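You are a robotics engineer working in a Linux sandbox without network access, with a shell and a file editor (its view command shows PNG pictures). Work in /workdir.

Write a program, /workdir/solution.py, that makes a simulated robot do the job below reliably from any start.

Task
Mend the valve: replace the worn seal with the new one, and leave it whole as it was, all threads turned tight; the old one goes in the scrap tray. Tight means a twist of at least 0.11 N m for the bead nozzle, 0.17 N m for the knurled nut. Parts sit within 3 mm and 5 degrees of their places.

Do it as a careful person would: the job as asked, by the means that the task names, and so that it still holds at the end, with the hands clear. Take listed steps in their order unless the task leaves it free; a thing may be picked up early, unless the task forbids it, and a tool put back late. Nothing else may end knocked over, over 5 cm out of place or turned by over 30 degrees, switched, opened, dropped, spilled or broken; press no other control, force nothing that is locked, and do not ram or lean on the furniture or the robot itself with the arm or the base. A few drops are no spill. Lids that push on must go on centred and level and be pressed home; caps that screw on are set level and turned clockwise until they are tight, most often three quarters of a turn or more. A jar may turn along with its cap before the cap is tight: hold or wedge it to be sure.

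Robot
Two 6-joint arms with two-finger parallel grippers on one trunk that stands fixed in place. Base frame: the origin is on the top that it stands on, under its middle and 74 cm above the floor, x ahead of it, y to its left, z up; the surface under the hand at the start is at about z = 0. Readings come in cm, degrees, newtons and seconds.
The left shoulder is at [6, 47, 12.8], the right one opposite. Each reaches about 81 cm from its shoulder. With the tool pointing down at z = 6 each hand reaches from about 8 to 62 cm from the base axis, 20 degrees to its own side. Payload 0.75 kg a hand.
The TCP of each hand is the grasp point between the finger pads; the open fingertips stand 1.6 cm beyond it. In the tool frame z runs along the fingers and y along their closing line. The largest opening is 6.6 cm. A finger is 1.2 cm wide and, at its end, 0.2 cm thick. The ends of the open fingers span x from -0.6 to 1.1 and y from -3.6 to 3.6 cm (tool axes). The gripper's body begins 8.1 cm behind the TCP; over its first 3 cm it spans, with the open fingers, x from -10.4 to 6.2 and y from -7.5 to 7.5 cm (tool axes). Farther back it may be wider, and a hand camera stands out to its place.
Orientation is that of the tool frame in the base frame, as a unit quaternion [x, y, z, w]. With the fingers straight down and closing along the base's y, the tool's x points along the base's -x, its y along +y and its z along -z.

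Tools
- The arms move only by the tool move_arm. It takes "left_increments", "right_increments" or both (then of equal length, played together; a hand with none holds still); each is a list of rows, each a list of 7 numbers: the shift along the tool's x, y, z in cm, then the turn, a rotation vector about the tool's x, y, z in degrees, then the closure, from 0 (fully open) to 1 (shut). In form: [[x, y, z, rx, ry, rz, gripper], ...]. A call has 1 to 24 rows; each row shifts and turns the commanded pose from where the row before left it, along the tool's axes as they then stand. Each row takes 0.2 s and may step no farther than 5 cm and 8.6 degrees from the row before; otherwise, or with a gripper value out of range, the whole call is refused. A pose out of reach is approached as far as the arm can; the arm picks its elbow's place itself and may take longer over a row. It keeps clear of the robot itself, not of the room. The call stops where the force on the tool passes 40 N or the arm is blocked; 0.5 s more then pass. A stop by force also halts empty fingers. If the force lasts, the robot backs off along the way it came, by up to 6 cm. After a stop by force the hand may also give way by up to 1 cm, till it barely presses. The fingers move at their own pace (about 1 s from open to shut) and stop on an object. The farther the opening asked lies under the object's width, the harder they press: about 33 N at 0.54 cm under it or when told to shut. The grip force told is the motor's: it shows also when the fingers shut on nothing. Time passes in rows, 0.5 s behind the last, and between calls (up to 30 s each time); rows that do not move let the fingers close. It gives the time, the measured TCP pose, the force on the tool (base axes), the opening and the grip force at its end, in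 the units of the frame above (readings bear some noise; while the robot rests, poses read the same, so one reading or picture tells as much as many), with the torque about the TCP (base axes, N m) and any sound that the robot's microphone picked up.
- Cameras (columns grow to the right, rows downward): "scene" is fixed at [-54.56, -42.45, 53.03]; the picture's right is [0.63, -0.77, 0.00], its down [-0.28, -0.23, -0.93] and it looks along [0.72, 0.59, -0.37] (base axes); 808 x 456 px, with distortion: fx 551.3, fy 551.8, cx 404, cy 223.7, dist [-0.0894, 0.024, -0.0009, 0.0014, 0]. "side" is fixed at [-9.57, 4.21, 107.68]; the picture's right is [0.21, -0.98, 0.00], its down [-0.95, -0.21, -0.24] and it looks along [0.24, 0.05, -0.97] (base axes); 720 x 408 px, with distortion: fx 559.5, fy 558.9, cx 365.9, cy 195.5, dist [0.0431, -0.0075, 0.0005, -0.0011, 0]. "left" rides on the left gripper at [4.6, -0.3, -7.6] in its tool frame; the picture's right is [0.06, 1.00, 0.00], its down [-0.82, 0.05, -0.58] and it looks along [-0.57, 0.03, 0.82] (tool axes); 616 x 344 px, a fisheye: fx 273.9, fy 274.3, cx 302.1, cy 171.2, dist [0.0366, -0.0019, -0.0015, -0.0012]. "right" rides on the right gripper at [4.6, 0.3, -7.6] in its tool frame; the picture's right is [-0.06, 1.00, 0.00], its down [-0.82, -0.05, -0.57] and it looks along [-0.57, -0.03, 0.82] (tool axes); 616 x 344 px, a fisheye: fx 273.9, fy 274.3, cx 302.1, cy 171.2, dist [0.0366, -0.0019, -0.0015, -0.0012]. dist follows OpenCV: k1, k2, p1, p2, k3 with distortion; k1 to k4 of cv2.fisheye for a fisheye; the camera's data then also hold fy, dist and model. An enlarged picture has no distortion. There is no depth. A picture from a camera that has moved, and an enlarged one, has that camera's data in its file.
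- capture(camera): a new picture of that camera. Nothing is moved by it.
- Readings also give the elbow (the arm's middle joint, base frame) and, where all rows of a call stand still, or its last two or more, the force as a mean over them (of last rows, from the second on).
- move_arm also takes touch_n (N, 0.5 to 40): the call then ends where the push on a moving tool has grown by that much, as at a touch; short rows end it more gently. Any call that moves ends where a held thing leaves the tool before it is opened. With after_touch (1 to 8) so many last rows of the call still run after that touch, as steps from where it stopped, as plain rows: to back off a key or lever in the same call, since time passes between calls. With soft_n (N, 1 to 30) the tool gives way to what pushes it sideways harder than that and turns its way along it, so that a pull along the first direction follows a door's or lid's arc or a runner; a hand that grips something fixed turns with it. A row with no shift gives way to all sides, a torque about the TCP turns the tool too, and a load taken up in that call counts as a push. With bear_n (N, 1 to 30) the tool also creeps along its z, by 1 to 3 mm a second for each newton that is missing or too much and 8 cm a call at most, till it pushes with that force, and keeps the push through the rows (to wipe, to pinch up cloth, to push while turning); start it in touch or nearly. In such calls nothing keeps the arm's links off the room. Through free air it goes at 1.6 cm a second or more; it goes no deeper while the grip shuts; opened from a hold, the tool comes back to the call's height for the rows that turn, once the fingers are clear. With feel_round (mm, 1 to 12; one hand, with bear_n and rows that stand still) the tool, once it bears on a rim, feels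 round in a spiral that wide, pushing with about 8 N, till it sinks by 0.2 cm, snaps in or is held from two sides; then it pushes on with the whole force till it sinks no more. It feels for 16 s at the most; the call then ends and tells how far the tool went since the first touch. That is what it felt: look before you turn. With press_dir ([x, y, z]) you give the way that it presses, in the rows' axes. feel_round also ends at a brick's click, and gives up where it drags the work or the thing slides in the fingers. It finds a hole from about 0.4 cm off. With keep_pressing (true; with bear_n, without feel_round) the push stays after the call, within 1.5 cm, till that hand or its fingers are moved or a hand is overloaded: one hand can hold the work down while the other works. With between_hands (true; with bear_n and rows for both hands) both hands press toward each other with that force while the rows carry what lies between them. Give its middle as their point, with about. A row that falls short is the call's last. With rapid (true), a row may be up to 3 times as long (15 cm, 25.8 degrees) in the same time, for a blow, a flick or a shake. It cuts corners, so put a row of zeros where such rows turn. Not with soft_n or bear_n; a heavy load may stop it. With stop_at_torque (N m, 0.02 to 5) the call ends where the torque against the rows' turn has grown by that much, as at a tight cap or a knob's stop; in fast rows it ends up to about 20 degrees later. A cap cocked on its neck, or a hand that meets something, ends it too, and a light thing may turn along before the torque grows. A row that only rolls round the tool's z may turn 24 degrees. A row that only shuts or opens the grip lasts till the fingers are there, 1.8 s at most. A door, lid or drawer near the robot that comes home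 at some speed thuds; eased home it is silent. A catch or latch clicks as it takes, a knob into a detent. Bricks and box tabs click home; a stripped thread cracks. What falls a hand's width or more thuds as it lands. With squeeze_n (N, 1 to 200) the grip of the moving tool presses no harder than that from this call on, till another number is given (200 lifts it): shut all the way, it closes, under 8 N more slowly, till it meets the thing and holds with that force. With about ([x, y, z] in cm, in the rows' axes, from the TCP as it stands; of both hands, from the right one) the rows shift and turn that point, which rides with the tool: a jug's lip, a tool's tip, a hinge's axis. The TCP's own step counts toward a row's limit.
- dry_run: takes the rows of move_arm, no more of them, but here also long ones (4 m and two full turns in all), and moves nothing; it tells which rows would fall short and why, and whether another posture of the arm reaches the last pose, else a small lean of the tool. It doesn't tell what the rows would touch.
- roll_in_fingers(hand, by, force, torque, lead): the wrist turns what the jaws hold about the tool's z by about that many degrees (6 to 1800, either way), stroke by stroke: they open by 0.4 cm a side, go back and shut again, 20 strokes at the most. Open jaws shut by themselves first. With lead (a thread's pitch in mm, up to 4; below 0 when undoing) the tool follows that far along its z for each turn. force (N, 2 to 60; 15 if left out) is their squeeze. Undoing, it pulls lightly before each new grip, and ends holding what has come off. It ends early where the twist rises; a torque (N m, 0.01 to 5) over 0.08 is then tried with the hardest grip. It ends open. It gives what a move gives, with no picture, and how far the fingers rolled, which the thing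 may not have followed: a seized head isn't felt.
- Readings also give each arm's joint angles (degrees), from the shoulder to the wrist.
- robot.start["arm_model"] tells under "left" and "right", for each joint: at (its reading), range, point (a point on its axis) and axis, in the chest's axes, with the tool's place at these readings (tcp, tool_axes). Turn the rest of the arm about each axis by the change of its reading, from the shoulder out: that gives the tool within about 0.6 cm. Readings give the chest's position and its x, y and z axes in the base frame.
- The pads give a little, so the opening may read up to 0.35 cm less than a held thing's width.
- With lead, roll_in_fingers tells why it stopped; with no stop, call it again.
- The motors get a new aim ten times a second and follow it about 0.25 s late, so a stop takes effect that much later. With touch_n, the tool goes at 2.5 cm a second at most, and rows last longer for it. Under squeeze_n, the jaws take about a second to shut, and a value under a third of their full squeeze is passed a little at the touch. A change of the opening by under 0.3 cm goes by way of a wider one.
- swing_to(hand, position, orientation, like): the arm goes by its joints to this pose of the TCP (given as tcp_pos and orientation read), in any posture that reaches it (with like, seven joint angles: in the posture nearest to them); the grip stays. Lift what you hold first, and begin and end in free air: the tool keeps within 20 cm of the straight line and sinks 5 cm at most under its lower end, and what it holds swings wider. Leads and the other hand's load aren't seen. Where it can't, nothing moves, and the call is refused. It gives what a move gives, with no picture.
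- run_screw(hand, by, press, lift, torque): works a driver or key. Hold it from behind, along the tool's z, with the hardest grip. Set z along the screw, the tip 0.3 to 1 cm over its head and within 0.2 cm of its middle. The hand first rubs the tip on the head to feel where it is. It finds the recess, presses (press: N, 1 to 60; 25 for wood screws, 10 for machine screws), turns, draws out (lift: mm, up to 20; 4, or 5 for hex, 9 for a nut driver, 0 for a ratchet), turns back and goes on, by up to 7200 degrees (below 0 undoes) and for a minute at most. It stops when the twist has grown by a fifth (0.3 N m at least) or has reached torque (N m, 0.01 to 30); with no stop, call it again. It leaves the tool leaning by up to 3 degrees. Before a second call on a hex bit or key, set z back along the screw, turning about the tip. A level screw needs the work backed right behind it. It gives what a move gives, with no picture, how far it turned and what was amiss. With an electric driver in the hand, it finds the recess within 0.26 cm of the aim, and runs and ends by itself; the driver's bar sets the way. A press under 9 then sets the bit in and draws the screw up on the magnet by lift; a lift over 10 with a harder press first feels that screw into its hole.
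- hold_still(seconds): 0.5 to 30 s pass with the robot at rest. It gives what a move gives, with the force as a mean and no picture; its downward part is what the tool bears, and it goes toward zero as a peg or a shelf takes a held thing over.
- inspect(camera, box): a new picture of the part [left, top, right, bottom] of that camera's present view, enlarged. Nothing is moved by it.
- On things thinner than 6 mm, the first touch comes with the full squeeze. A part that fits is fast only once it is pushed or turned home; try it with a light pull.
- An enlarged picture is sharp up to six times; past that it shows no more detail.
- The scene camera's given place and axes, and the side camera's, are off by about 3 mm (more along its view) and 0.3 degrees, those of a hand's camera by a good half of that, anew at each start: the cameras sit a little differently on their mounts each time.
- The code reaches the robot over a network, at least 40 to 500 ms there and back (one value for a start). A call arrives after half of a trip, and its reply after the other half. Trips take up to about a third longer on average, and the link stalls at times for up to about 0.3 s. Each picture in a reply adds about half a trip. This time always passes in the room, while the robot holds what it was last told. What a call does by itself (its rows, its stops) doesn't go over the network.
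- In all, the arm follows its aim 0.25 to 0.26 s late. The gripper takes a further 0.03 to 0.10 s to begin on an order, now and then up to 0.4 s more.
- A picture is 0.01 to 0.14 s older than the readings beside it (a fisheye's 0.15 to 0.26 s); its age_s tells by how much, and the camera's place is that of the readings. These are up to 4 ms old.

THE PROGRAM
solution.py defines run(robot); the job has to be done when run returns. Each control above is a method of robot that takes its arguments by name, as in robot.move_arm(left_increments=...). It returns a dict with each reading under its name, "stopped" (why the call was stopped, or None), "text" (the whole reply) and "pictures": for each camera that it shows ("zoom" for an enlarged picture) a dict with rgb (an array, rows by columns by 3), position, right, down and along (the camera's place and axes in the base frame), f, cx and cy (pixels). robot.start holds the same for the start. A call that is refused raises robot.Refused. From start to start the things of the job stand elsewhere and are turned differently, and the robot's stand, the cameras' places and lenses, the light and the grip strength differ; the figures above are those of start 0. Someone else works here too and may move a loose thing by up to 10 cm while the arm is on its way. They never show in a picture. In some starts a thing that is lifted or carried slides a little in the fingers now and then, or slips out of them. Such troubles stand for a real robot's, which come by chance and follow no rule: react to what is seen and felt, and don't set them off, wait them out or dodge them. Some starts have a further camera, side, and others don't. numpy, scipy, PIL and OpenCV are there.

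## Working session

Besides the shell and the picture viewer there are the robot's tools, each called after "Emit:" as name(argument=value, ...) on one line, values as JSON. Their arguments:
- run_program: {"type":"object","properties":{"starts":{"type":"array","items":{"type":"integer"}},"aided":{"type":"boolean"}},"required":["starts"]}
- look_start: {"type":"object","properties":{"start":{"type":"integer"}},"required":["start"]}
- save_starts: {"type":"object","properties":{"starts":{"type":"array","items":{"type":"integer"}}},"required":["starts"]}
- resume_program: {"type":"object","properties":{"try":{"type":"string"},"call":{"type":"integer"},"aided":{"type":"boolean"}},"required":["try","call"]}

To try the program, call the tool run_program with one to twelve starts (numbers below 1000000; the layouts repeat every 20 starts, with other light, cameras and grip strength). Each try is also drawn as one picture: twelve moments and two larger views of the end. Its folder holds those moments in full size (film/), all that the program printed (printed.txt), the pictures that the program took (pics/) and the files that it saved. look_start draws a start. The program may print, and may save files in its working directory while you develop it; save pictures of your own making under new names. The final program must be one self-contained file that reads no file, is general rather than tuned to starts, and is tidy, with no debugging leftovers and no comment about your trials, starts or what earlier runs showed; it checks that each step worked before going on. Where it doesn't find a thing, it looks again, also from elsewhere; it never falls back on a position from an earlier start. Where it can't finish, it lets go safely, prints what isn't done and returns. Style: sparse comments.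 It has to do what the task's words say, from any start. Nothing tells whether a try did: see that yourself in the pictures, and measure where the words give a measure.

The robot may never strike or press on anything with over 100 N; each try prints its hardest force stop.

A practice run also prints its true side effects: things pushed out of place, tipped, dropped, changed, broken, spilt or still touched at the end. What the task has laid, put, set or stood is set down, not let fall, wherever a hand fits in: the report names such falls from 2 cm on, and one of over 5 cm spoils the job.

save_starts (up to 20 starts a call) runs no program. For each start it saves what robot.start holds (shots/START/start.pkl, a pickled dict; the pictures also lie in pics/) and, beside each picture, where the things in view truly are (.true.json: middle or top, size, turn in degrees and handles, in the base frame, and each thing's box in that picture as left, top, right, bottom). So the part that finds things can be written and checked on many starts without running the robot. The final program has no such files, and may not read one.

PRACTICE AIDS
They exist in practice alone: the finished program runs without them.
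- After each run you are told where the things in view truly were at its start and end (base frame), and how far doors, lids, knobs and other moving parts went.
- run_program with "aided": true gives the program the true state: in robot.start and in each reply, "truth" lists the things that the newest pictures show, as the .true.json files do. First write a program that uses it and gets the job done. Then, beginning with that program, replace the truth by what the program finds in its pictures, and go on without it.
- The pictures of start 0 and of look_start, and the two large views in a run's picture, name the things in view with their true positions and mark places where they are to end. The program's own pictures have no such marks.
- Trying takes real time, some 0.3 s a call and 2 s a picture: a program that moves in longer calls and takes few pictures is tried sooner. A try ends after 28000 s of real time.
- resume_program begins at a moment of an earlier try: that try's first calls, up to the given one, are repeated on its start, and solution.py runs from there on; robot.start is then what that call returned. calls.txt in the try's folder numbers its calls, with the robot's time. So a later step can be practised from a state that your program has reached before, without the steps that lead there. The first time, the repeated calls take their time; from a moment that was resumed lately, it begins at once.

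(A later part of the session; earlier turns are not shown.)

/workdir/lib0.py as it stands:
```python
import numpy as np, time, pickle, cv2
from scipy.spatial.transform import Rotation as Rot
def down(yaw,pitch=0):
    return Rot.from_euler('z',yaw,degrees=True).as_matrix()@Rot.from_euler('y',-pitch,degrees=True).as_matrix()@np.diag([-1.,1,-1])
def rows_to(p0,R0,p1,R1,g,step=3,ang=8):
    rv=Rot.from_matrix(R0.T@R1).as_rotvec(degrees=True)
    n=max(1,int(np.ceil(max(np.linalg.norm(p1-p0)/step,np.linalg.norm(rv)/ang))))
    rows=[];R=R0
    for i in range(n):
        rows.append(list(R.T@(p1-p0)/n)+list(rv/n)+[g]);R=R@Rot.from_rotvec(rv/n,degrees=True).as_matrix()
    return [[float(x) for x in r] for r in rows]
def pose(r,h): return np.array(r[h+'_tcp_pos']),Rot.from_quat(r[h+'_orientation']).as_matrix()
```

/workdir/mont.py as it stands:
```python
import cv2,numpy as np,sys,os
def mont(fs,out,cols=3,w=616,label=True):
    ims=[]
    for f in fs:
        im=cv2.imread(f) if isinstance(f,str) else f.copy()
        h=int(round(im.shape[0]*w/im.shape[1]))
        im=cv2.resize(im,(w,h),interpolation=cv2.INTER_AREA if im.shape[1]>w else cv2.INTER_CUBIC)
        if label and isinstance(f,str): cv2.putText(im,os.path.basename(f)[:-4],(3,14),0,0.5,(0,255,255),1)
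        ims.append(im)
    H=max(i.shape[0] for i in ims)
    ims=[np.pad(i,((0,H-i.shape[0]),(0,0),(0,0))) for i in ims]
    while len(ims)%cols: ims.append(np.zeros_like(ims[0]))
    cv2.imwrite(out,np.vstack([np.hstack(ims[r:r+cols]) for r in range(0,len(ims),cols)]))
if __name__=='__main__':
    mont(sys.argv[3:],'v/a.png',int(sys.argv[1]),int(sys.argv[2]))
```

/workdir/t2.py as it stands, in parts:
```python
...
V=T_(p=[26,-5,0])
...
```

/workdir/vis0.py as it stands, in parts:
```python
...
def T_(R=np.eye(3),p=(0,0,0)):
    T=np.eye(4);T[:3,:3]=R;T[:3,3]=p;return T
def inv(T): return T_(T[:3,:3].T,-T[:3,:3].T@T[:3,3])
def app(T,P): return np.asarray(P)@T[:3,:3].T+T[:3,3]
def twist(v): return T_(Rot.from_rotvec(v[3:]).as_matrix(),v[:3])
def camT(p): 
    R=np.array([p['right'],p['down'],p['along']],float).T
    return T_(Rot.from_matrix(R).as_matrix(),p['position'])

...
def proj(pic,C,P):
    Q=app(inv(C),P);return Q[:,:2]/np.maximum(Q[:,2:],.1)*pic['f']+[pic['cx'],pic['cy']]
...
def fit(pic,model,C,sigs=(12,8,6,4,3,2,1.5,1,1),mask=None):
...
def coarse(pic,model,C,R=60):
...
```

View /workdir/v/a.png

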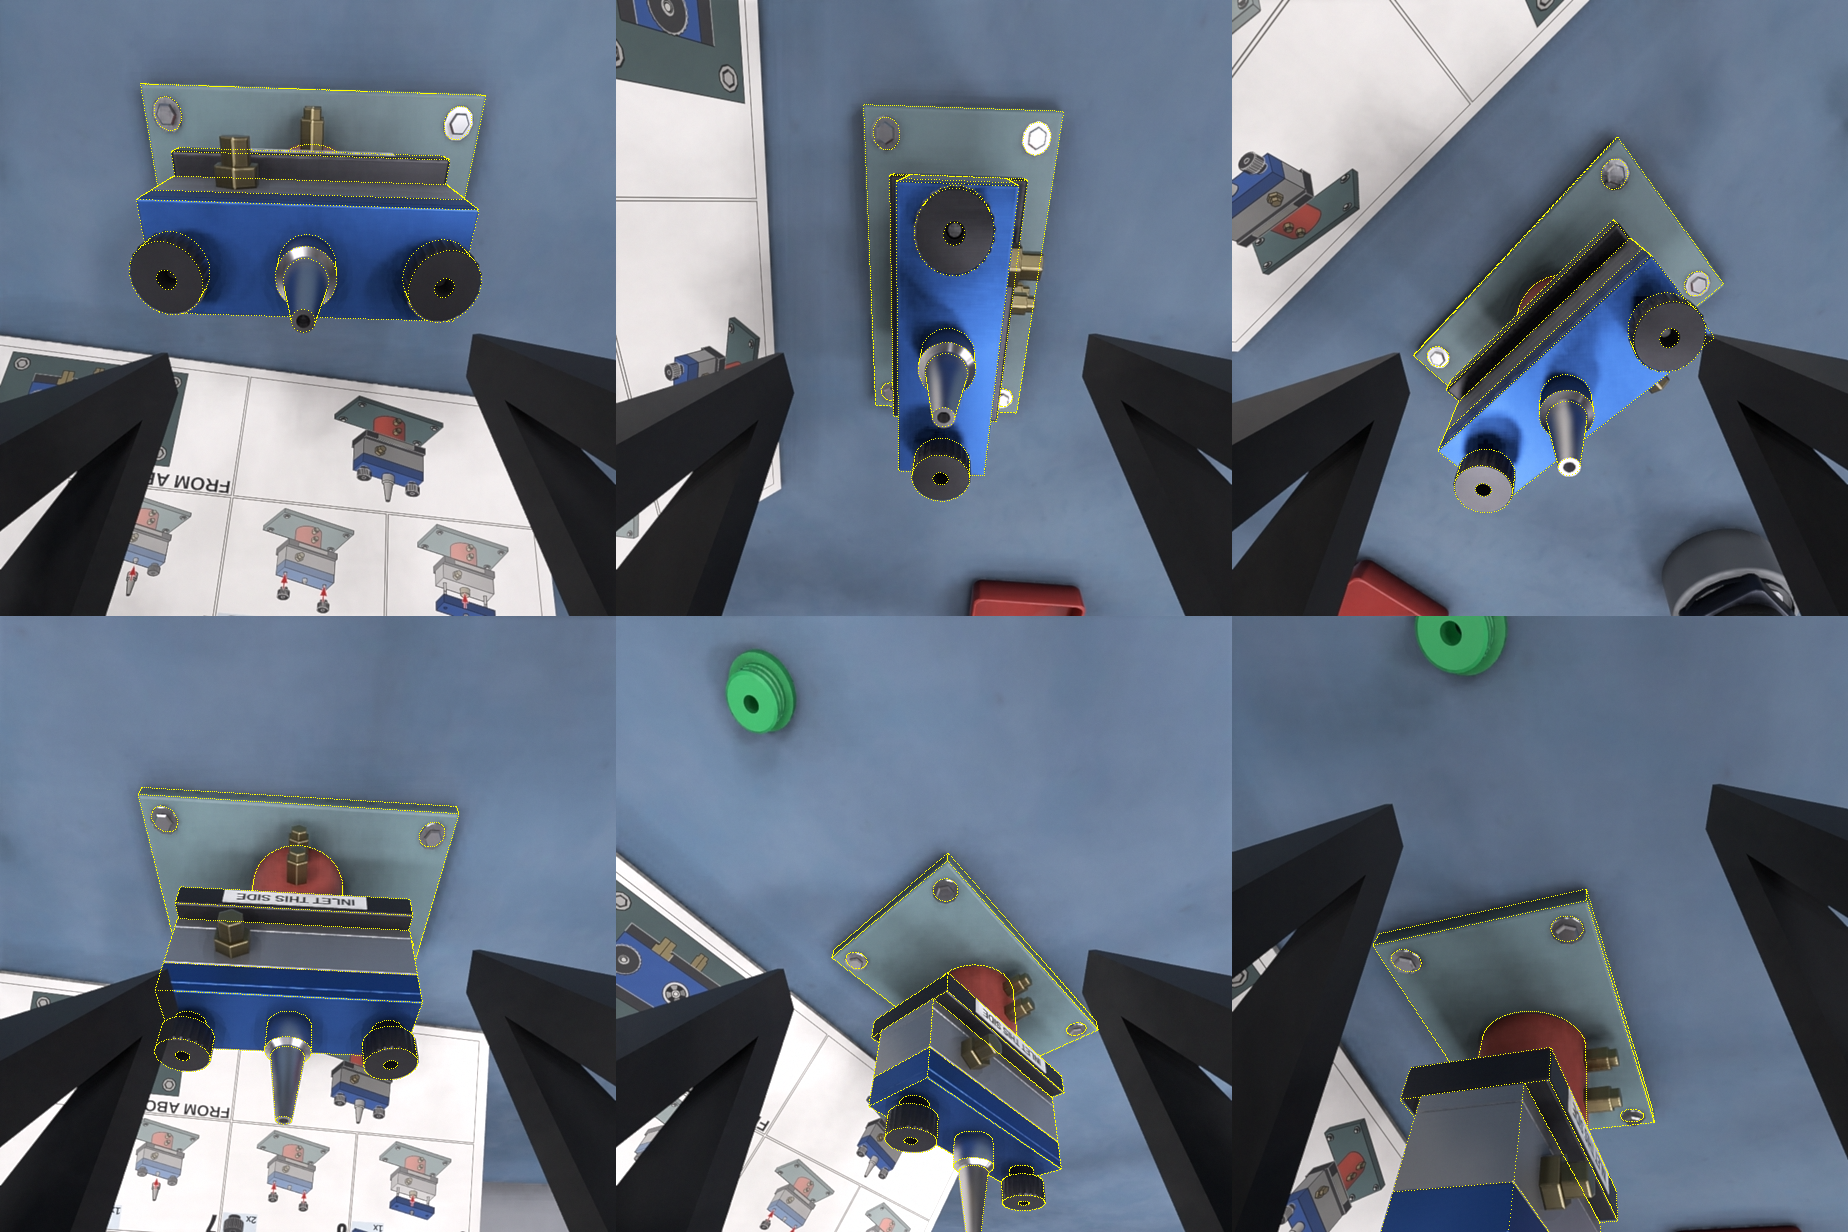

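```bash
cd /workdir; cat >> t2.py <<'E'
pickle.dump(([(r['right_joint angles'],camT(pic),V@C) for (r,pic),C in zip(log,Cs)]),open('cal9.pkl','wb'))
E
python3 t2.py >/dev/null; cat > t3.py <<'E'
from vis0 import *
import pickle
from scipy.optimize import least_squares
np.set_printoptions(suppress=True,linewidth=200)
st=pickle.load(open('shots/9/start.pkl','rb'));M=st['arm_model']['right']
D=pickle.load(open('cal9.pkl','rb'))
idx=[0,1,3,4,5,6]
at=np.array(M['at'])[idx];pt=np.array(M['point'])[idx]+[0,0,12.8];ax=np.array(M['axis'])[idx]
T0=T_(Rot.from_matrix(np.array(M['tool_axes']).T).as_matrix(),np.array(M['tcp'])+[0,0,12.8])
X=inv(T0)@camT(st['pictures']['right']);print(X.round(4))
def fk(q):
    T=np.eye(4)
    for a,p,d in zip(ax,pt,q-at):
        R=Rot.from_rotvec(a/np.linalg.norm(a)*d,degrees=True).as_matrix();T=T@T_(R,p-R@p)
    return T@T0
def err(A,B): return np.r_[A[:3,3]-B[:3,3],Rot.from_matrix(A[:3,:3]@B[:3,:3].T).as_rotvec(degrees=True)]
Q=[]
for q,Cr,Ct in D:
    q=np.array(q)[idx];s=least_squares(lambda x:err(fk(x),Cr@inv(X)),q);Q.append(s.x)
    s2=least_squares(lambda x:err(fk(x),Ct@inv(X)),q)
    print(q,(s.x-q).round(2),(s2.x-s.x).round(2),err(Ct@inv(X),Cr@inv(X)).round(2))
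def res(x): return np.concatenate([err(fk(q+x[:6]),Ct@inv(X@twist(np.r_[x[6:9],np.radians(x[9:12])])))*[1,1,1,.3,.3,.3] for q,(_,Cr,Ct) in zip(Q,D)]+[x[6:]*.2])
s=least_squares(res,np.zeros(12));print(s.x.round(2));print((s.fun[:-6].reshape(-1,6)/[1,1,1,.3,.3,.3]).round(2))
E
python3 t3.py
```

```text
[[-0.0596 -0.8172 -0.5732  4.5654]
 [ 0.9982 -0.0486 -0.0344  0.2887]
 [ 0.0002 -0.5743  0.8187 -7.6873]
 [ 0.      0.      0.      1.    ]]
[69.2 18.4 62.9  0.  99.1 68.9] [-0.01  0.01 -0.05 -0.05 -0.22  0.05] [ 1.64  0.15  0.58 -3.33 -1.77 -3.7 ] [ 0.04  0.52 -0.38 -0.26 -3.45  4.91]
[64.6 21.6 61.8 -0.1 96.9 64.7] [ 0.    0.12 -0.27  0.03 -0.01  0.01] [ 1.74 -0.18  1.07 -3.59 -2.09 -3.66] [ 0.01  0.44 -0.37 -0.51 -3.73  5.08]
[ 64.5  29.6  32.5   0.  117.8  64.6] [-0.    0.08 -0.21  0.02  0.09  0.04] [ 1.85 -0.24  1.21 -3.64 -2.16 -3.74] [-0.11  0.66 -0.33 -0.38 -3.46  3.96]
[63.  17.1 70.1 -0.1 94.2 18.3] [-0.09 -0.19  0.16 -0.12 -0.1  -0.11] [ 1.73  0.21  0.43 -3.6  -1.73 -3.72] [ 0.15  0.5  -0.35 -0.72 -3.6   5.36]
[ 63.   16.8  70.4  -0.2  93.8 -26.8] [-0.23 -0.1   0.06  0.04  0.03 -0.34] [ 1.92  0.48  0.03 -3.73 -1.5  -3.47] [ 0.1   0.63 -0.35 -0.85 -3.7   5.27]
[ 64.5  21.8  61.5  -0.2  97.  -25.7] [-0.19 -0.06 -0.16  0.03 -0.06 -0.06] [ 1.86  0.6  -0.16 -3.77 -1.42 -3.57] [ 0.08  0.68 -0.35 -0.81 -3.79  5.04]
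[ 59.6  20.2  65.6  -0.2  95.2 -75.1] [-0.18  0.06 -0.13  0.11  0.12 -0.14] [ 1.97  0.67 -0.32 -3.71 -1.21 -3.39] [ 0.06  0.7  -0.33 -1.16 -3.56  5.14]
[  61.2   25.5   53.5   -0.3  100.9 -108.4] [-0.13  0.35 -0.57  0.12  0.29 -0.16] [ 2.    0.82 -0.63 -3.72 -1.03 -3.52] [-0.04  0.78 -0.31 -1.09 -3.59  4.84]
[ 62.9  17.3  69.8  -0.3  94.3 -27.5] [-0.18 -0.28  0.34  0.17 -0.26 -0.03] [ 1.89  0.43  0.1  -3.72 -1.55 -3.45] [ 0.11  0.6  -0.35 -0.83 -3.69  5.22]
[69.2 18.5 62.5 -0.2 98.9 69. ] [-0.03 -0.02  0.   -0.02  0.01  0.03] [ 1.63  0.22  0.47 -3.34 -1.69 -3.72] [ 0.06  0.53 -0.37 -0.32 -3.45  4.9 ]
[ 70.6  24.8  56.6  -0.4  98.8 120.2] [ 0.02  0.35 -0.58  0.02  0.2   0.19] [ 1.88 -0.05  0.94 -3.63 -2.02 -3.52] [-0.16  0.54 -0.4  -0.21 -3.75  4.95]
[69.4 20.2 61.4 -0.3 99.2 69.7] [-0.01 -0.05  0.07  0.04  0.01 -0.04] [ 1.64  0.17  0.55 -3.34 -1.75 -3.71] [ 0.03  0.52 -0.38 -0.26 -3.41  4.94]
[ 82.3  13.7  78.  -14.6  87.2  82.3] [-0.02 -0.    0.2  -0.28 -0.1   0.05] [ 1.88  0.29  0.57 -3.68 -1.62 -3.45] [-0.14  0.62 -0.14 -0.74 -3.68  5.8 ]
[ 74.  -16.4 118.1  -8.5  65.9  31.9] [-0.1  -0.17  0.28  0.08 -0.2  -0.1 ] [ 2.11  0.34  0.33 -3.79 -1.45 -3.16] [ 0.13  0.52 -0.06 -0.9  -4.28  6.19]
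[ 59.7 -22.3 133.2   5.8  44.8 -13.7] [-0.23  0.05  0.15  0.53 -0.2  -0.42] [ 1.86  0.15  0.15 -3.88 -1.24 -3.27] [ 0.1   0.24 -0.06 -1.52 -4.91  6.14]
[ 62.5  -4.7 122.7  -0.2  61.4  -7.2] [-0.19  0.01 -0.02  0.03  0.06 -0.2 ] [ 1.58  0.44 -0.16 -3.24 -0.82 -3.77] [ 0.3   0.27 -0.13 -0.92 -2.78  6.9 ]
[ 1.87  0.31  0.54 -3.59 -1.84 -3.51 -0.09  0.12 -0.08  0.08  0.02  0.02]
[[-0.02  0.01  0.03 -0.11 -0.14 -0.  ]
 [ 0.    0.09  0.01 -0.16  0.17 -0.05]
 [ 0.06  0.04 -0.01 -0.13  0.21 -0.21]
 [-0.    0.04  0.   -0.11  0.12 -0.08]
 [ 0.04 -0.02 -0.   -0.03  0.15  0.  ]
 [-0.03 -0.02  0.    0.    0.19 -0.02]
 [ 0.01 -0.01 -0.04  0.08  0.02  0.05]
 [-0.02 -0.03 -0.05  0.14 -0.02 -0.07]
 [ 0.03  0.01 -0.01 -0.06  0.16  0.05]
 [-0.04 -0.01  0.03 -0.06 -0.14 -0.  ]
 [-0.02  0.01  0.04 -0.05  0.12 -0.03]
 [-0.04  0.01  0.03 -0.09 -0.14 -0.  ]
 [-0.01  0.    0.13  0.22  0.15  0.11]
 [ 0.12 -0.05  0.05  0.12  0.17  0.13]
 [ 0.01 -0.01 -0.1   0.06  0.16  0.09]
 [ 0.02 -0.   -0.11  0.23 -0.4   0.24]]
```

```bash
cd /workdir; cat > t4.py <<'E'
from vis0 import *
import pickle
np.set_printoptions(suppress=True,linewidth=200)
for s in range(0,20,3):
  st=pickle.load(open(f'shots/{s}/start.pkl','rb'))
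  for h in('left','right'):
    M=st['arm_model'][h]
    T0=T_(Rot.from_matrix(np.array(M['tool_axes']).T).as_matrix(),np.array(M['tcp'])+[0,0,12.8])
    T1=T_(Rot.from_quat(st[h+'_orientation']).as_matrix(),st[h+'_tcp_pos'])
    p=st['pictures'][h];X=inv(T0)@camT(p);X1=inv(T1)@camT(p)
    print(s,h,X[:3,3].round(2),X1[:3,3].round(2),Rot.from_matrix(X[:3,:3]).as_rotvec(degrees=True).round(2),p['f'],p['cx'],p['cy'],p['rgb'].shape,st['chest position'],st[h+'_gripper_width'])
E
python3 t4.py
cat lib0.py vis0.py > solution.py; cat >> solution.py <<'E'
np.set_printoptions(suppress=True,linewidth=200)
def run(robot):
    r=robot.start
    M=r['arm_model']['right'];idx=[0,1,3,4,5,6]
    at=np.array(M['at'])[idx];pt=np.array(M['point'])[idx]+[0,0,12.8];ax=np.array(M['axis'])[idx]
    T0=T_(Rot.from_matrix(np.array(M['tool_axes']).T).as_matrix(),np.array(M['tcp'])+[0,0,12.8])
    def fk(q):
        T=np.eye(4)
        for a,p,d in zip(ax,pt,q-at):
            R=Rot.from_rotvec(a/np.linalg.norm(a)*d,degrees=True).as_matrix();T=T@T_(R,p-R@p)
        return T@T0
    def err(A,B): return np.r_[A[:3,3]-B[:3,3],Rot.from_matrix(A[:3,:3]@B[:3,:3].T).as_rotvec(degrees=True)]
    def ik(T,q):
        for i in range(6):
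            F=fk(q);J=np.array([err(fk(q+np.eye(6)[k]*.01),F)/.01 for k in range(6)]).T
            q=q+np.linalg.solve(J,err(T,F))
        return q
    p,R=T0[:3,3],T0[:3,:3]
    log=[]
    def go(T,extra=0):
        nonlocal p,R,r
        r=robot.move_arm(right_increments=rows_to(p,R,T[:3,3],T[:3,:3],0)+[[0]*7]*extra)
        p,R=T[:3,3],T[:3,:3]
        log.append((T,{k:v for k,v in r.items() if k not in('pictures','truth','text')}))
    def Q(): return np.array(r['right_joint angles'])[idx]
    T=T_(down(90),[26,-5,23]);go(T)
    q0=ik(T,Q())
    for j in range(6):
        out=[];d=0
        for s in [.2]*6+[-.2]*12+[.2]*6:
            d+=s;q=q0+np.eye(6)[j]*d;go(fk(q));out.append(round(Q()[j]-q0[j],1))
        print(j,np.array(out),(Q()-q0).round(1))
    for pos in([26,-5,23],[26,-8,23],[26,-5,23],[26,-5,21],[26,-5,21.1]):
        try:
            r=robot.swing_to(hand='right',position=pos,orientation=list(Rot.from_matrix(down(90)).as_quat()))
            print(pos,r['right_tcp_pos'],r['right_orientation'],r['clock'],r['stopped'])
        except robot.Refused as e: print(e)
    print(r['text'])
    pickle.dump(log,open('log.pkl','wb'))
E
```

```text
0 left [ 4.64 -0.3  -7.59] [ 4.64 -0.31 -7.59] [-28.13 -26.39  83.62] 273.9 302.1 171.2 (344, 616, 3) [-0.01, -0.01, 12.79] 6.6
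0 right [ 4.72  0.21 -7.72] [ 4.71  0.22 -7.71] [-26.93 -28.47  90.19] 273.9 302.1 171.2 (344, 616, 3) [-0.01, -0.01, 12.79] 6.61
3 left [ 4.66 -0.29 -7.6 ] [ 4.67 -0.28 -7.6 ] [-28.07 -26.42  83.56] 273.9 302.1 171.2 (344, 616, 3) [-0.01, 0.01, 12.81] 6.59
3 right [ 4.66  0.21 -7.67] [ 4.67  0.2  -7.68] [-26.87 -28.52  90.15] 273.9 302.1 171.2 (344, 616, 3) [-0.01, 0.01, 12.81] 6.63
6 left [ 4.61 -0.28 -7.57] [ 4.58 -0.28 -7.59] [-28.12 -26.51  83.63] 273.9 302.1 171.2 (344, 616, 3) [0.01, 0.01, 12.79] 6.61
6 right [ 4.54  0.32 -7.72] [ 4.53  0.34 -7.71] [-26.91 -28.57  90.22] 273.9 302.1 171.2 (344, 616, 3) [0.01, 0.01, 12.79] 6.59
9 left [ 4.65 -0.24 -7.58] [ 4.63 -0.25 -7.57] [-28.03 -26.4   83.65] 273.9 302.1 171.2 (344, 616, 3) [-0.02, -0.0, 12.8] 6.63
9 right [ 4.57  0.29 -7.69] [ 4.58  0.3  -7.68] [-26.82 -28.49  90.2 ] 273.9 302.1 171.2 (344, 616, 3) [-0.02, -0.0, 12.8] 6.59
12 left [ 4.65 -0.26 -7.58] [ 4.64 -0.25 -7.59] [-28.05 -26.43  83.61] 273.9 302.1 171.2 (344, 616, 3) [-0.02, -0.01, 12.8] 6.59
12 right [ 4.68  0.36 -7.68] [ 4.69  0.37 -7.68] [-26.84 -28.52  90.18] 273.9 302.1 171.2 (344, 616, 3) [-0.02, -0.01, 12.8] 6.58
15 left [ 4.65 -0.3  -7.59] [ 4.63 -0.29 -7.6 ] [-28.11 -26.53  83.56] 273.9 302.1 171.2 (344, 616, 3) [0.0, -0.01, 12.8] 6.61
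15 right [ 4.6   0.17 -7.69] [ 4.59  0.17 -7.71] [-26.9  -28.61  90.15] 273.9 302.1 171.2 (344, 616, 3) [0.0, -0.01, 12.8] 6.6
18 left [ 4.65 -0.26 -7.58] [ 4.65 -0.26 -7.59] [-28.07 -26.4   83.63] 273.9 302.1 171.2 (344, 616, 3) [0.01, 0.01, 12.81] 6.62
18 right [ 4.66  0.37 -7.68] [ 4.67  0.38 -7.67] [-26.86 -28.48  90.2 ] 273.9 302.1 171.2 (344, 616, 3) [0.01, 0.01, 12.81] 6.6
```

Emit:
run_program(starts=[9])

```text
start 9: the program ran to its end; ended at 156 s after 150 calls; force stops 0; side effects: none; picture: runs/005_start9/film.png
truly, at the start (base frame, cm): seal middle [22.3, -23.8, 1.0], turned 19.0 degrees; valve housing middle [25.2, -5.0, 8.6], turned -90.0 degrees; nozzle plate middle [26.0, -5.0, 11.6], turned -90.0 degrees; bead nozzle middle [26.0, -5.0, 14.5], turned -90.0 degrees; knurled nut middle [26.0, -0.4, 13.0], turned -90.0 degrees; knurled nut middle [26.0, -9.6, 13.0], turned -90.0 degrees; scrap tray top [17.5, 28.0, 0.4], turned -90.0 degrees; leaflet middle [46.2, -10.1, 13.3], turned -97.0 degrees; scrap tray middle [17.5, 28.0, 1.3], turned -90.0 degrees
truly, at the end (base frame, cm): seal middle [22.3, -23.8, 1.0], turned 19.0 degrees; valve housing middle [25.2, -5.0, 8.6], turned -90.0 degrees; nozzle plate middle [26.0, -5.0, 11.6], turned -90.0 degrees; bead nozzle middle [26.0, -5.0, 14.5], turned -90.0 degrees; knurled nut middle [26.0, -0.4, 13.0], turned -90.0 degrees; knurled nut middle [26.0, -9.6, 13.0], turned -90.0 degrees; scrap tray top [17.5, 28.0, 0.4], turned -90.0 degrees; leaflet middle [46.2, -10.1, 13.3], turned -97.0 degrees; scrap tray middle [17.5, 28.0, 1.3], turned -90.0 degrees
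0 [ 0.2  0.4  0.6  0.8  0.9  1.1  1.1  1.1  0.8  0.8  0.5  0.3  0.1 -0.1 -0.3 -0.5 -0.7 -0.9 -0.9 -0.9 -0.7 -0.4 -0.2 -0. ] [-0.   0.1 -0.  -0.3  0.1  0.1]
1 [0.1 0.3 0.3 0.4 1.  1.  1.  1.  1.  1.  1.  1.  1.  1.  0.6 0.6 0.6 0.3 0.1 0.1 0.1 0.1 0.1 0.1] [ 0.1  0.1  0.1 -0.3  0.1  0.1]
2 [ 0.1  0.3  0.6  0.7  0.7  0.9  0.8  0.7  0.6  0.4  0.4 -0.  -0.4 -0.4 -0.4 -1.  -1.  -1.1 -1.1 -1.1 -1.1 -0.9 -0.5 -0.2] [ 0.1  0.2 -0.2 -0.2  0.1  0.1]
3 [-0.2 -0.2 -0.2  0.4  0.4  0.8  0.8  0.6  0.5  0.   0.   0.  -0.5 -0.5 -0.9 -0.9 -1.4 -1.4 -1.4 -1.  -1.  -1.  -0.6 -0.6] [ 0.1  0.3 -0.1 -0.6  0.1  0.1]
4 [ 0.1  0.7  0.8  0.8  0.8  1.2  1.3  1.   1.   0.7  0.7  0.4  0.4  0.2  0.1 -0.4 -0.8 -0.8 -0.8 -1.  -0.9 -0.9 -0.   0.1] [ 0.1  0.3 -0.1 -0.4  0.1  0.1]
5 [ 0.1  0.4  0.4  0.7  0.7  1.   1.   1.   1.   0.7  0.7  0.4  0.   0.  -0.4 -0.4 -0.7 -0.7 -0.7 -0.7 -0.7 -0.4 -0.4 -0.4] [ 0.1  0.4 -0.4 -0.4  0.5 -0.4]
[26, -5, 23] [26.0, -4.99, 22.47] [0.709, -0.705, 0.005, 0.006] 151.2 None
[26, -8, 23] [26.09, -7.75, 21.63] [-0.706, 0.708, -0.007, -0.015] 152.4 None
[26, -5, 23] [26.03, -5.21, 22.29] [0.708, -0.707, 0.004, 0.006] 153.6 None
[26, -5, 21] [26.08, -5.02, 20.28] [0.708, -0.706, 0.004, 0.008] 154.7 None
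[26, -5, 21.1] [26.08, -5.03, 20.24] [0.708, -0.706, 0.004, 0.008] 155.8 None
clock: 155.8
left_tcp_pos: [30.07, 46.98, 32.5]
left_orientation: [-0.001, 1.0, 0.0, -0.005]
left_force: [0.8, -0.3, 0.2]
left_wrist_torque: [-0.01, 0.01, -0.01]
left_gripper_width: 6.63
left_grip_force: 0.0
left_joint angles: [0.1, -19.1, 0.0, 90.9, 0.0, 108.8, 0.1]
left_elbow: [1.81, 46.84, 43.11]
right_tcp_pos: [26.08, -5.03, 20.24]
right_orientation: [0.708, -0.706, 0.004, 0.008]
right_force: [-0.3, -1.1, -0.1]
right_wrist_torque: [-0.02, -0.01, 0.0]
right_gripper_width: 6.59
right_grip_force: 0.1
right_joint angles: [64.5, 22.5, 0.0, 63.8, -0.2, 94.8, -25.6]
right_elbow: [13.16, -31.83, 38.15]
chest position: [-0.02, -0.0, 12.8]
chest axes: [[1.0, 0.0, 0.0], [0.0, 1.0, 0.0], [0.0, 0.0, 1.0]]
```

```bash
cd /workdir; d=$(ls -d runs/* | tail -1); head -14 $d/printed.txt
```

```text
0 [ 0.2  0.4  0.6  0.8  0.9  1.1  1.1  1.1  0.8  0.8  0.5  0.3  0.1 -0.1 -0.3 -0.5 -0.7 -0.9 -0.9 -0.9 -0.7 -0.4 -0.2 -0. ] [-0.   0.1 -0.  -0.3  0.1  0.1]
1 [0.1 0.3 0.3 0.4 1.  1.  1.  1.  1.  1.  1.  1.  1.  1.  0.6 0.6 0.6 0.3 0.1 0.1 0.1 0.1 0.1 0.1] [ 0.1  0.1  0.1 -0.3  0.1  0.1]
2 [ 0.1  0.3  0.6  0.7  0.7  0.9  0.8  0.7  0.6  0.4  0.4 -0.  -0.4 -0.4 -0.4 -1.  -1.  -1.1 -1.1 -1.1 -1.1 -0.9 -0.5 -0.2] [ 0.1  0.2 -0.2 -0.2  0.1  0.1]
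3 [-0.2 -0.2 -0.2  0.4  0.4  0.8  0.8  0.6  0.5  0.   0.   0.  -0.5 -0.5 -0.9 -0.9 -1.4 -1.4 -1.4 -1.  -1.  -1.  -0.6 -0.6] [ 0.1  0.3 -0.1 -0.6  0.1  0.1]
4 [ 0.1  0.7  0.8  0.8  0.8  1.2  1.3  1.   1.   0.7  0.7  0.4  0.4  0.2  0.1 -0.4 -0.8 -0.8 -0.8 -1.  -0.9 -0.9 -0.   0.1] [ 0.1  0.3 -0.1 -0.4  0.1  0.1]
5 [ 0.1  0.4  0.4  0.7  0.7  1.   1.   1.   1.   0.7  0.7  0.4  0.   0.  -0.4 -0.4 -0.7 -0.7 -0.7 -0.7 -0.7 -0.4 -0.4 -0.4] [ 0.1  0.4 -0.4 -0.4  0.5 -0.4]
[26, -5, 23] [26.0, -4.99, 22.47] [0.709, -0.705, 0.005, 0.006] 151.2 None
[26, -8, 23] [26.09, -7.75, 21.63] [-0.706, 0.708, -0.007, -0.015] 152.4 None
[26, -5, 23] [26.03, -5.21, 22.29] [0.708, -0.707, 0.004, 0.006] 153.6 None
[26, -5, 21] [26.08, -5.02, 20.28] [0.708, -0.706, 0.004, 0.008] 154.7 None
[26, -5, 21.1] [26.08, -5.03, 20.24] [0.708, -0.706, 0.004, 0.008] 155.8 None
clock: 155.8
left_tcp_pos: [30.07, 46.98, 32.5]
left_orientation: [-0.001, 1.0, 0.0, -0.005]
```

```bash
cd /workdir; cat > arm0.py <<'E'
from scipy.optimize import least_squares
import pickle
np.set_printoptions(suppress=True,linewidth=200,precision=2)
def down(yaw,pitch=0):
    return Rot.from_euler('z',yaw,degrees=True).as_matrix()@Rot.from_euler('y',-pitch,degrees=True).as_matrix()@np.diag([-1.,1,-1])
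def err(A,B): return np.r_[A[:3,3]-B[:3,3],Rot.from_matrix(A[:3,:3]@B[:3,:3].T).as_rotvec(degrees=True)]
def shift(T,e): return T_(Rot.from_rotvec(e[3:],degrees=True).as_matrix()@T[:3,:3],T[:3,3]+e[:3])
STAND=[('box',-4.96,4.96,-8.47,8.47,0,.82),('cone',0,0,.82,5.66,2.73,2.73),('box',-2.87,2.87,-5.76,5.76,5.66,7)]+[('ring',a*3.81,b*7.31,.92,.68) for a in(-1,1) for b in(-1,1)]
HOUSING=[('box',-1.98,1.98,-5.8,5.8,7,10.2)]
PLATE=[('box',-1.98,1.98,-5.8,5.8,10.2,12),('cone',0,0,12,13.5,1.04,1.04),('cone',0,0,13.8,17,.75,.33)]
def NUT(y): return [('cone',0,y,12,12.75,.72,.72),('cone',0,y,12.75,14,1.19,1.19),('ring',0,y,14,.32)]
WHOLE=STAND+HOUSING+PLATE+NUT(4.6)+NUT(-4.6)
IDX=[0,1,3,4,5,6]
class Arm:
    def __init__(s,robot,h,V):
        s.robot,s.h,s.V=robot,h,V;r=s.r=robot.start
        M=r['arm_model'][h];c=np.array([0,0,12.8])
        s.at=np.array(M['at'])[IDX];s.pt=np.array(M['point'])[IDX]+c;s.ax=np.array(M['axis'])[IDX]
        s.ax/=np.linalg.norm(s.ax,axis=1)[:,None]
        s.T0=T_(Rot.from_matrix(np.array(M['tool_axes']).T).as_matrix(),np.array(M['tcp'])+c)
        s.off=np.zeros(6);s.mount=np.eye(4);s.seen=[];s.cmd=s.read();s.g=1-r[h+'_gripper_width']/6.6;s.g=min(1,max(0,s.g))
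        s.X=None;s.log=[]
    def fk(s,q,jac=False):
        T=np.eye(4);A=[];P=[]
        for a,p,d in zip(s.ax,s.pt,q-s.at):
            A.append(T[:3,:3]@a);P.append(app(T,p))
            R=cv2.Rodrigues(a*np.radians(d))[0];T=T@T_(R,p-R@p)
        T=T@s.T0
        if jac: return T,np.c_[np.cross(A,T[:3,3]-np.array(P))*np.pi/180,A].T
        return T
    def ik(s,T,q=None):
        q=s.q() if q is None else q
        for i in range(40):
            F,J=s.fk(q,True);e=err(T,F)
            if abs(e).max()<1e-3: break
            d=np.linalg.solve(J.T@J+1e-4*np.eye(6),J.T@e);q=q+d*min(1,15/abs(d).max())
        return q
    def q(s): return np.array(s.r[s.h+'_joint angles'])[IDX]
    def read(s): return T_(Rot.from_quat(s.r[s.h+'_orientation']).as_matrix(),s.r[s.h+'_tcp_pos'])
    def true(s,T=None): return inv(s.V)@s.fk(s.ik(s.read() if T is None else T)+s.off)
    def toread(s,T): return s.fk(s.ik(s.V@T)-s.off)
    def rows(s,A,B,step=3,ang=8):
        rv=Rot.from_matrix(A[:3,:3].T@B[:3,:3]).as_rotvec(degrees=True);d=B[:3,3]-A[:3,3]
        n=max(1,int(np.ceil(max(np.linalg.norm(d)/step,np.linalg.norm(rv)/ang))))
        return [[float(x) for x in np.r_[(A[:3,:3]@Rot.from_rotvec(rv*i/n,degrees=True).as_matrix()).T@d/n,rv/n,s.g]] for i in range(n)]
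    def send(s,rows,**k):
        while rows:
            s.r=s.robot.move_arm(**{s.h+'_increments':rows[:24]},**k);rows=rows[24:]
            if s.r['stopped']: print('  stopped:',s.r['stopped']);s.cmd=shift(s.read(),np.array([0,0,.4,0,0,0]));break
        return s.r
    def to(s,B,step=3,**k):
        A,s.cmd=s.cmd,B;return s.send(s.rows(A,B,step),**k)
    def go(s,pos,R,tol=None,step=3,n=8,**k):
        T=T_(R,pos);B=s.toread(T)
        s.to(shift(B,np.array([0,0,.4,0,0,0])),step,**k)
        if tol: s.settle(T,tol,n)
    def settle(s,T,tol,n=8):
        B=s.toread(T)
        for i in range(n):
            e=err(B,s.read())
            if np.linalg.norm(e[:2])<tol and abs(e[2])<2*tol and np.linalg.norm(e[3:])<.8: break
            s.to(shift(s.cmd,e*.8))
        print('  settle',i,err(s.true(),T))
    def by(s,d,step=3,**k): return s.to(shift(s.cmd,np.r_[d,0,0,0]),step,**k)
    def grip(s,w,**k):
        s.g=float(np.clip(1-w/6.6,0,1));return s.send([[0]*6+[s.g]],**k)
    def pic(s,box=(150,10,450,200)):
        s.r={**s.r,**s.robot.hold_still(seconds=.5)}
        c=s.robot.inspect(camera=s.h,box=list(box));p=c['pictures']['zoom'];s.truth=c.get('truth')
        if s.X is None: s.X=inv(s.read())@camT(p)
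        s.log.append(({k:v for k,v in s.r.items() if k!='pictures'},p,s.true(camT(p)@inv(s.X))@s.X@s.mount,s.truth))
        return p
    def look(s,model,first=False,box=(150,10,450,200)):
        p=s.pic(box);Tr=camT(p)@inv(s.X);C0=s.true(Tr)@s.X@s.mount
        C,w=fit(p,model,coarse(p,model,C0) if first else C0,sigs=(6,4,3,2,1.5,1))
        print('  look',round(w,2),err(C@inv(s.X@s.mount),C0@inv(s.X@s.mount)))
        s.seen.append((s.ik(Tr),C));s.calib();return C
    def calib(s):
        def res(x):
            Xi=inv(s.X@twist(np.r_[x[6:9],np.radians(x[9:])]))
            return np.concatenate([err(s.fk(q+x[:6]),s.V@C@Xi)*[20,20,20,6,6,6] for q,C in s.seen]+[x[:6]/3,x[6:]/.15])
        x=least_squares(res,np.r_[s.off,np.zeros(6)]).x
        s.off=x[:6];s.mount=twist(np.r_[x[6:9],np.radians(x[9:])])
    def say(s,tag=''):
        r=s.r;h=s.h;T=s.true()
        print(tag,'t',r['clock'],'pos',T[:3,3],'tilt',np.degrees(T[:2,2]),'yaw',round(np.degrees(np.arctan2(-T[1,0],-T[0,0])),1),'F',r[h+'_force'],'M',r[h+'_wrist_torque'],'w',r[h+'_gripper_width'],r[h+'_grip_force'],'|',' / '.join(l for l in r['text'].split('\n') if not l.startswith(('left_','right_','chest','clock','right joints','left joints'))))
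    def tell(s,cam='scene',names=('nut','plate','hous','seal','nozzle','sleeve','seat','bush')):
        c=s.robot.capture(camera=cam)
        print('  truth',[(t['name'],tuple((np.array(t['centre'])-s.V[:3,3]).round(1).tolist()),t['yaw'],t['tilt']) for t in c.get('truth',[]) if 'centre' in t and t['name'] not in('leaflet','scrap tray')])
        return c
    def zoom(s,cam,pt,size=9):
        p=s.cams[cam];u,v=proj(p,camT(p),app(s.V,[pt]))[0];k=size*p['f']/np.linalg.norm(p['position']-app(s.V,pt))
        return s.robot.inspect(camera=cam,box=[int(u-k*1.7),int(v-k),int(u+k*1.7),int(v+k)])
def setup(robot,h,V,model):
    a=Arm(robot,h,T_(p=V));a.cams={c:robot.capture(camera=c)['pictures'][c] for c in('scene','side')}
    return a
def calibrate(a,model):
    for i,(pos,yaw) in enumerate([([-3,0,26],0),([0,-3,23],90),([2,-2,23],140),([0,-3,23],60)]):
        a.go(pos,down(yaw));a.look(model,i==0)
    print(a.off,a.mount[:3,3])
def save(a): pickle.dump((a.off,a.mount,a.X,a.seen),open('cal.pkl','wb'));pickle.dump(a.log,open('log.pkl','wb'))
E
cat > exp.py <<'E'
def run(robot):
    a=setup(robot,'right',[26,-5,0],WHOLE);calibrate(a,WHOLE)
    a.grip(3.6)
    a.go([0,-4.6,19],down(90));a.go([0,-4.6,16.5],down(90),.08);a.look(WHOLE)
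    a.go([0,-4.6,14.2],down(90),.08,step=1);a.say('at nut');a.look(WHOLE);a.zoom('scene',[0,-4.6,14],5)
    for k in range(4):
        a.r=robot.roll_in_fingers(hand='right',by=-360,lead=-1,force=25);a.say('roll');a.tell();a.zoom('scene',[0,-4.6,14],5)
        if a.r['right_grip_force']>3: break
    a.pic()
    save(a)
E
cat vis0.py arm0.py exp.py > solution.py
```

```text
(no output)
```

Emit:
run_program(starts=[9], aided=true)

```text
start 9: the program ran to its end; ended at 181 s after 41 calls; force stops 1, the hardest at 56 N; side effects: none; picture: runs/006_start9/film.png
truly, at the start (base frame, cm): seal middle [22.3, -23.8, 1.0], turned 19.0 degrees; valve housing middle [25.2, -5.0, 8.6], turned -90.0 degrees; nozzle plate middle [26.0, -5.0, 11.6], turned -90.0 degrees; bead nozzle middle [26.0, -5.0, 14.5], turned -90.0 degrees; knurled nut middle [26.0, -0.4, 13.0], turned -90.0 degrees; knurled nut middle [26.0, -9.6, 13.0], turned -90.0 degrees; scrap tray top [17.5, 28.0, 0.4], turned -90.0 degrees; leaflet middle [46.2, -10.1, 13.3], turned -97.0 degrees; scrap tray middle [17.5, 28.0, 1.3], turned -90.0 degrees
truly, at the end (base frame, cm): seal middle [22.3, -23.8, 1.0], turned 19.0 degrees; valve housing middle [25.2, -5.0, 8.6], turned -90.0 degrees; nozzle plate middle [26.0, -5.0, 11.6], turned -90.0 degrees; bead nozzle middle [26.0, -5.0, 14.5], turned -90.0 degrees; knurled nut middle [26.0, -0.4, 13.0], turned -89.0 degrees; knurled nut middle [26.0, -9.6, 13.2], turned 138.0 degrees; scrap tray top [17.5, 28.0, 0.4], turned -90.0 degrees; leaflet middle [46.2, -10.1, 13.3], turned -97.0 degrees; scrap tray middle [17.5, 28.0, 1.3], turned -90.0 degrees
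ok 0.8 [-0.03 -0.06  0.04  0.15 -0.11  0.04]
[ 1.94  0.22  0.37 -3.62 -1.68 -3.47] [-0.1   0.04  0.02]
  settle 3 [ 0.01  0.02 -0.03  0.13 -0.13  0.01]
  look 0.74 [ 0.02 -0.04 -0.02 -0.06 -0.06 -0.18]
  settle 1 [ 0.05  0.02  0.15 -0.18 -0.1   0.03]
at nut t 32.0 pos [ 0.05 -4.58 14.35] tilt [ 0.1  -0.18] yaw 90.0 F [-0.3, -0.3, 1.9] M [-0.08, 0.06, 0.0] w 3.58 0.1 | 
  look 0.65 [ 0.06 -0.03 -0.03 -0.08 -0.   -0.18]
roll t 106.6 pos [-0.03 -4.85 14.01] tilt [-0.   -0.86] yaw 88.6 F [-1.3, -0.3, 0.6] M [-0.07, -0.05, 0.0] w 6.6 0.1 | fingers rolled: -360.0 / strokes: 4
  truth [('seal', (-3.7, -18.8, 1.0), 19.0, 0), ('valve housing', (-0.8, 0.0, 8.6), -90.0, 0), ('nozzle plate', (0.0, 0.0, 11.6), -90.0, 0), ('bead nozzle', (0.0, 0.0, 14.5), -90.0, 0), ('knurled nut', (0.0, 4.6, 13.0), -90.0, 0), ('knurled nut', (0.0, -4.6, 13.1), -91.0, 0)]
roll t 170.4 pos [ 0.58 -7.42 13.4 ] tilt [-0.78 -5.12] yaw 134.0 F [-1.0, -1.5, -0.8] M [-0.02, -0.03, 0.0] w 3.62 0.0 | stops so far: 1, the hardest at 56 N / stopped: the force on the tool passed its limit at 56 N (the readings are from after the stop); the commanded pose is now the measured one / fingers rolled: -130.0 / strokes: 3
  truth [('seal', (-3.7, -18.8, 1.0), 19.0, 0), ('valve housing', (-0.8, 0.0, 8.6), -90.0, 0), ('nozzle plate', (0.0, 0.0, 11.6), -90.0, 0), ('bead nozzle', (0.0, 0.0, 14.5), -90.0, 0), ('knurled nut', (0.0, 4.6, 13.0), -89.0, 0), ('knurled nut', (0.0, -4.6, 13.2), 138.0, 0)]
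roll t 174.6 pos [ 0.57 -7.39 13.41] tilt [-0.74 -5.02] yaw 134.0 F [-0.2, 1.0, -0.3] M [-0.12, 0.02, 0.04] w 0.0 0.0 | stops so far: 1, the hardest at 56 N / fingers rolled: 0.0 / strokes: 0 / stopped: the jaws are shut, and hold nothing
  truth [('seal', (-3.7, -18.8, 1.0), 19.0, 0), ('valve housing', (-0.8, 0.0, 8.6), -90.0, 0), ('nozzle plate', (0.0, 0.0, 11.6), -90.0, 0), ('bead nozzle', (0.0, 0.0, 14.5), -90.0, 0), ('knurled nut', (0.0, 4.6, 13.0), -89.0, 0), ('knurled nut', (0.0, -4.6, 13.2), 138.0, 0)]
roll t 177.8 pos [ 0.57 -7.38 13.4 ] tilt [-0.74 -5.02] yaw 134.0 F [-0.3, 0.5, 0.9] M [-0.06, 0.03, 0.01] w 0.0 0.1 | stops so far: 1, the hardest at 56 N / fingers rolled: 0.0 / strokes: 0 / stopped: the jaws are shut, and hold nothing
  truth [('seal', (-3.7, -18.8, 1.0), 19.0, 0), ('valve housing', (-0.8, 0.0, 8.6), -90.0, 0), ('nozzle plate', (0.0, 0.0, 11.6), -90.0, 0), ('bead nozzle', (0.0, 0.0, 14.5), -90.0, 0), ('knurled nut', (0.0, 4.6, 13.0), -89.0, 0), ('knurled nut', (0.0, -4.6, 13.2), 138.0, 0)]
```

```bash
cd /workdir; d=$(ls -d runs/* | tail -1); head -16 $d/printed.txt; python3 mont.py 3 600 $(ls $d/pics/*zoom.png | tail -n +5)
```

```text
  look 0.79 [-0.02  0.55 -0.36 -0.33 -3.53  4.6 ]
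  look 0.79 [ 0.04  0.14  0.03 -0.07 -0.24 -0.01]
  look 0.79 [ 0.01  0.04  0.04 -0.19  0.06 -0.07]
  look 0.8 [-0.03 -0.06  0.04  0.15 -0.11  0.04]
[ 1.94  0.22  0.37 -3.62 -1.68 -3.47] [-0.1   0.04  0.02]
  settle 3 [ 0.01  0.02 -0.03  0.13 -0.13  0.01]
  look 0.74 [ 0.02 -0.04 -0.02 -0.06 -0.06 -0.18]
  settle 1 [ 0.05  0.02  0.15 -0.18 -0.1   0.03]
at nut t 32.0 pos [ 0.05 -4.58 14.35] tilt [ 0.1  -0.18] yaw 90.0 F [-0.3, -0.3, 1.9] M [-0.08, 0.06, 0.0] w 3.58 0.1 | 
  look 0.65 [ 0.06 -0.03 -0.03 -0.08 -0.   -0.18]
roll t 106.6 pos [-0.03 -4.85 14.01] tilt [-0.   -0.86] yaw 88.6 F [-1.3, -0.3, 0.6] M [-0.07, -0.05, 0.0] w 6.6 0.1 | fingers rolled: -360.0 / strokes: 4
  truth [('seal', (-3.7, -18.8, 1.0), 19.0, 0), ('valve housing', (-0.8, 0.0, 8.6), -90.0, 0), ('nozzle plate', (0.0, 0.0, 11.6), -90.0, 0), ('bead nozzle', (0.0, 0.0, 14.5), -90.0, 0), ('knurled nut', (0.0, 4.6, 13.0), -90.0, 0), ('knurled nut', (0.0, -4.6, 13.1), -91.0, 0)]
roll t 170.4 pos [ 0.58 -7.42 13.4 ] tilt [-0.78 -5.12] yaw 134.0 F [-1.0, -1.5, -0.8] M [-0.02, -0.03, 0.0] w 3.62 0.0 | stops so far: 1, the hardest at 56 N / stopped: the force on the tool passed its limit at 56 N (the readings are from after the stop); the commanded pose is now the measured one / fingers rolled: -130.0 / strokes: 3
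  truth [('seal', (-3.7, -18.8, 1.0), 19.0, 0), ('valve housing', (-0.8, 0.0, 8.6), -90.0, 0), ('nozzle plate', (0.0, 0.0, 11.6), -90.0, 0), ('bead nozzle', (0.0, 0.0, 14.5), -90.0, 0), ('knurled nut', (0.0, 4.6, 13.0), -89.0, 0), ('knurled nut', (0.0, -4.6, 13.2), 138.0, 0)]
roll t 174.6 pos [ 0.57 -7.39 13.41] tilt [-0.74 -5.02] yaw 134.0 F [-0.2, 1.0, -0.3] M [-0.12, 0.02, 0.04] w 0.0 0.0 | stops so far: 1, the hardest at 56 N / fingers rolled: 0.0 / strokes: 0 / stopped: the jaws are shut, and hold nothing
  truth [('seal', (-3.7, -18.8, 1.0), 19.0, 0), ('valve housing', (-0.8, 0.0, 8.6), -90.0, 0), ('nozzle plate', (0.0, 0.0, 11.6), -90.0, 0), ('bead nozzle', (0.0, 0.0, 14.5), -90.0, 0), ('knurled nut', (0.0, 4.6, 13.0), -89.0, 0), ('knurled nut', (0.0, -4.6, 13.2), 138.0, 0)]
```

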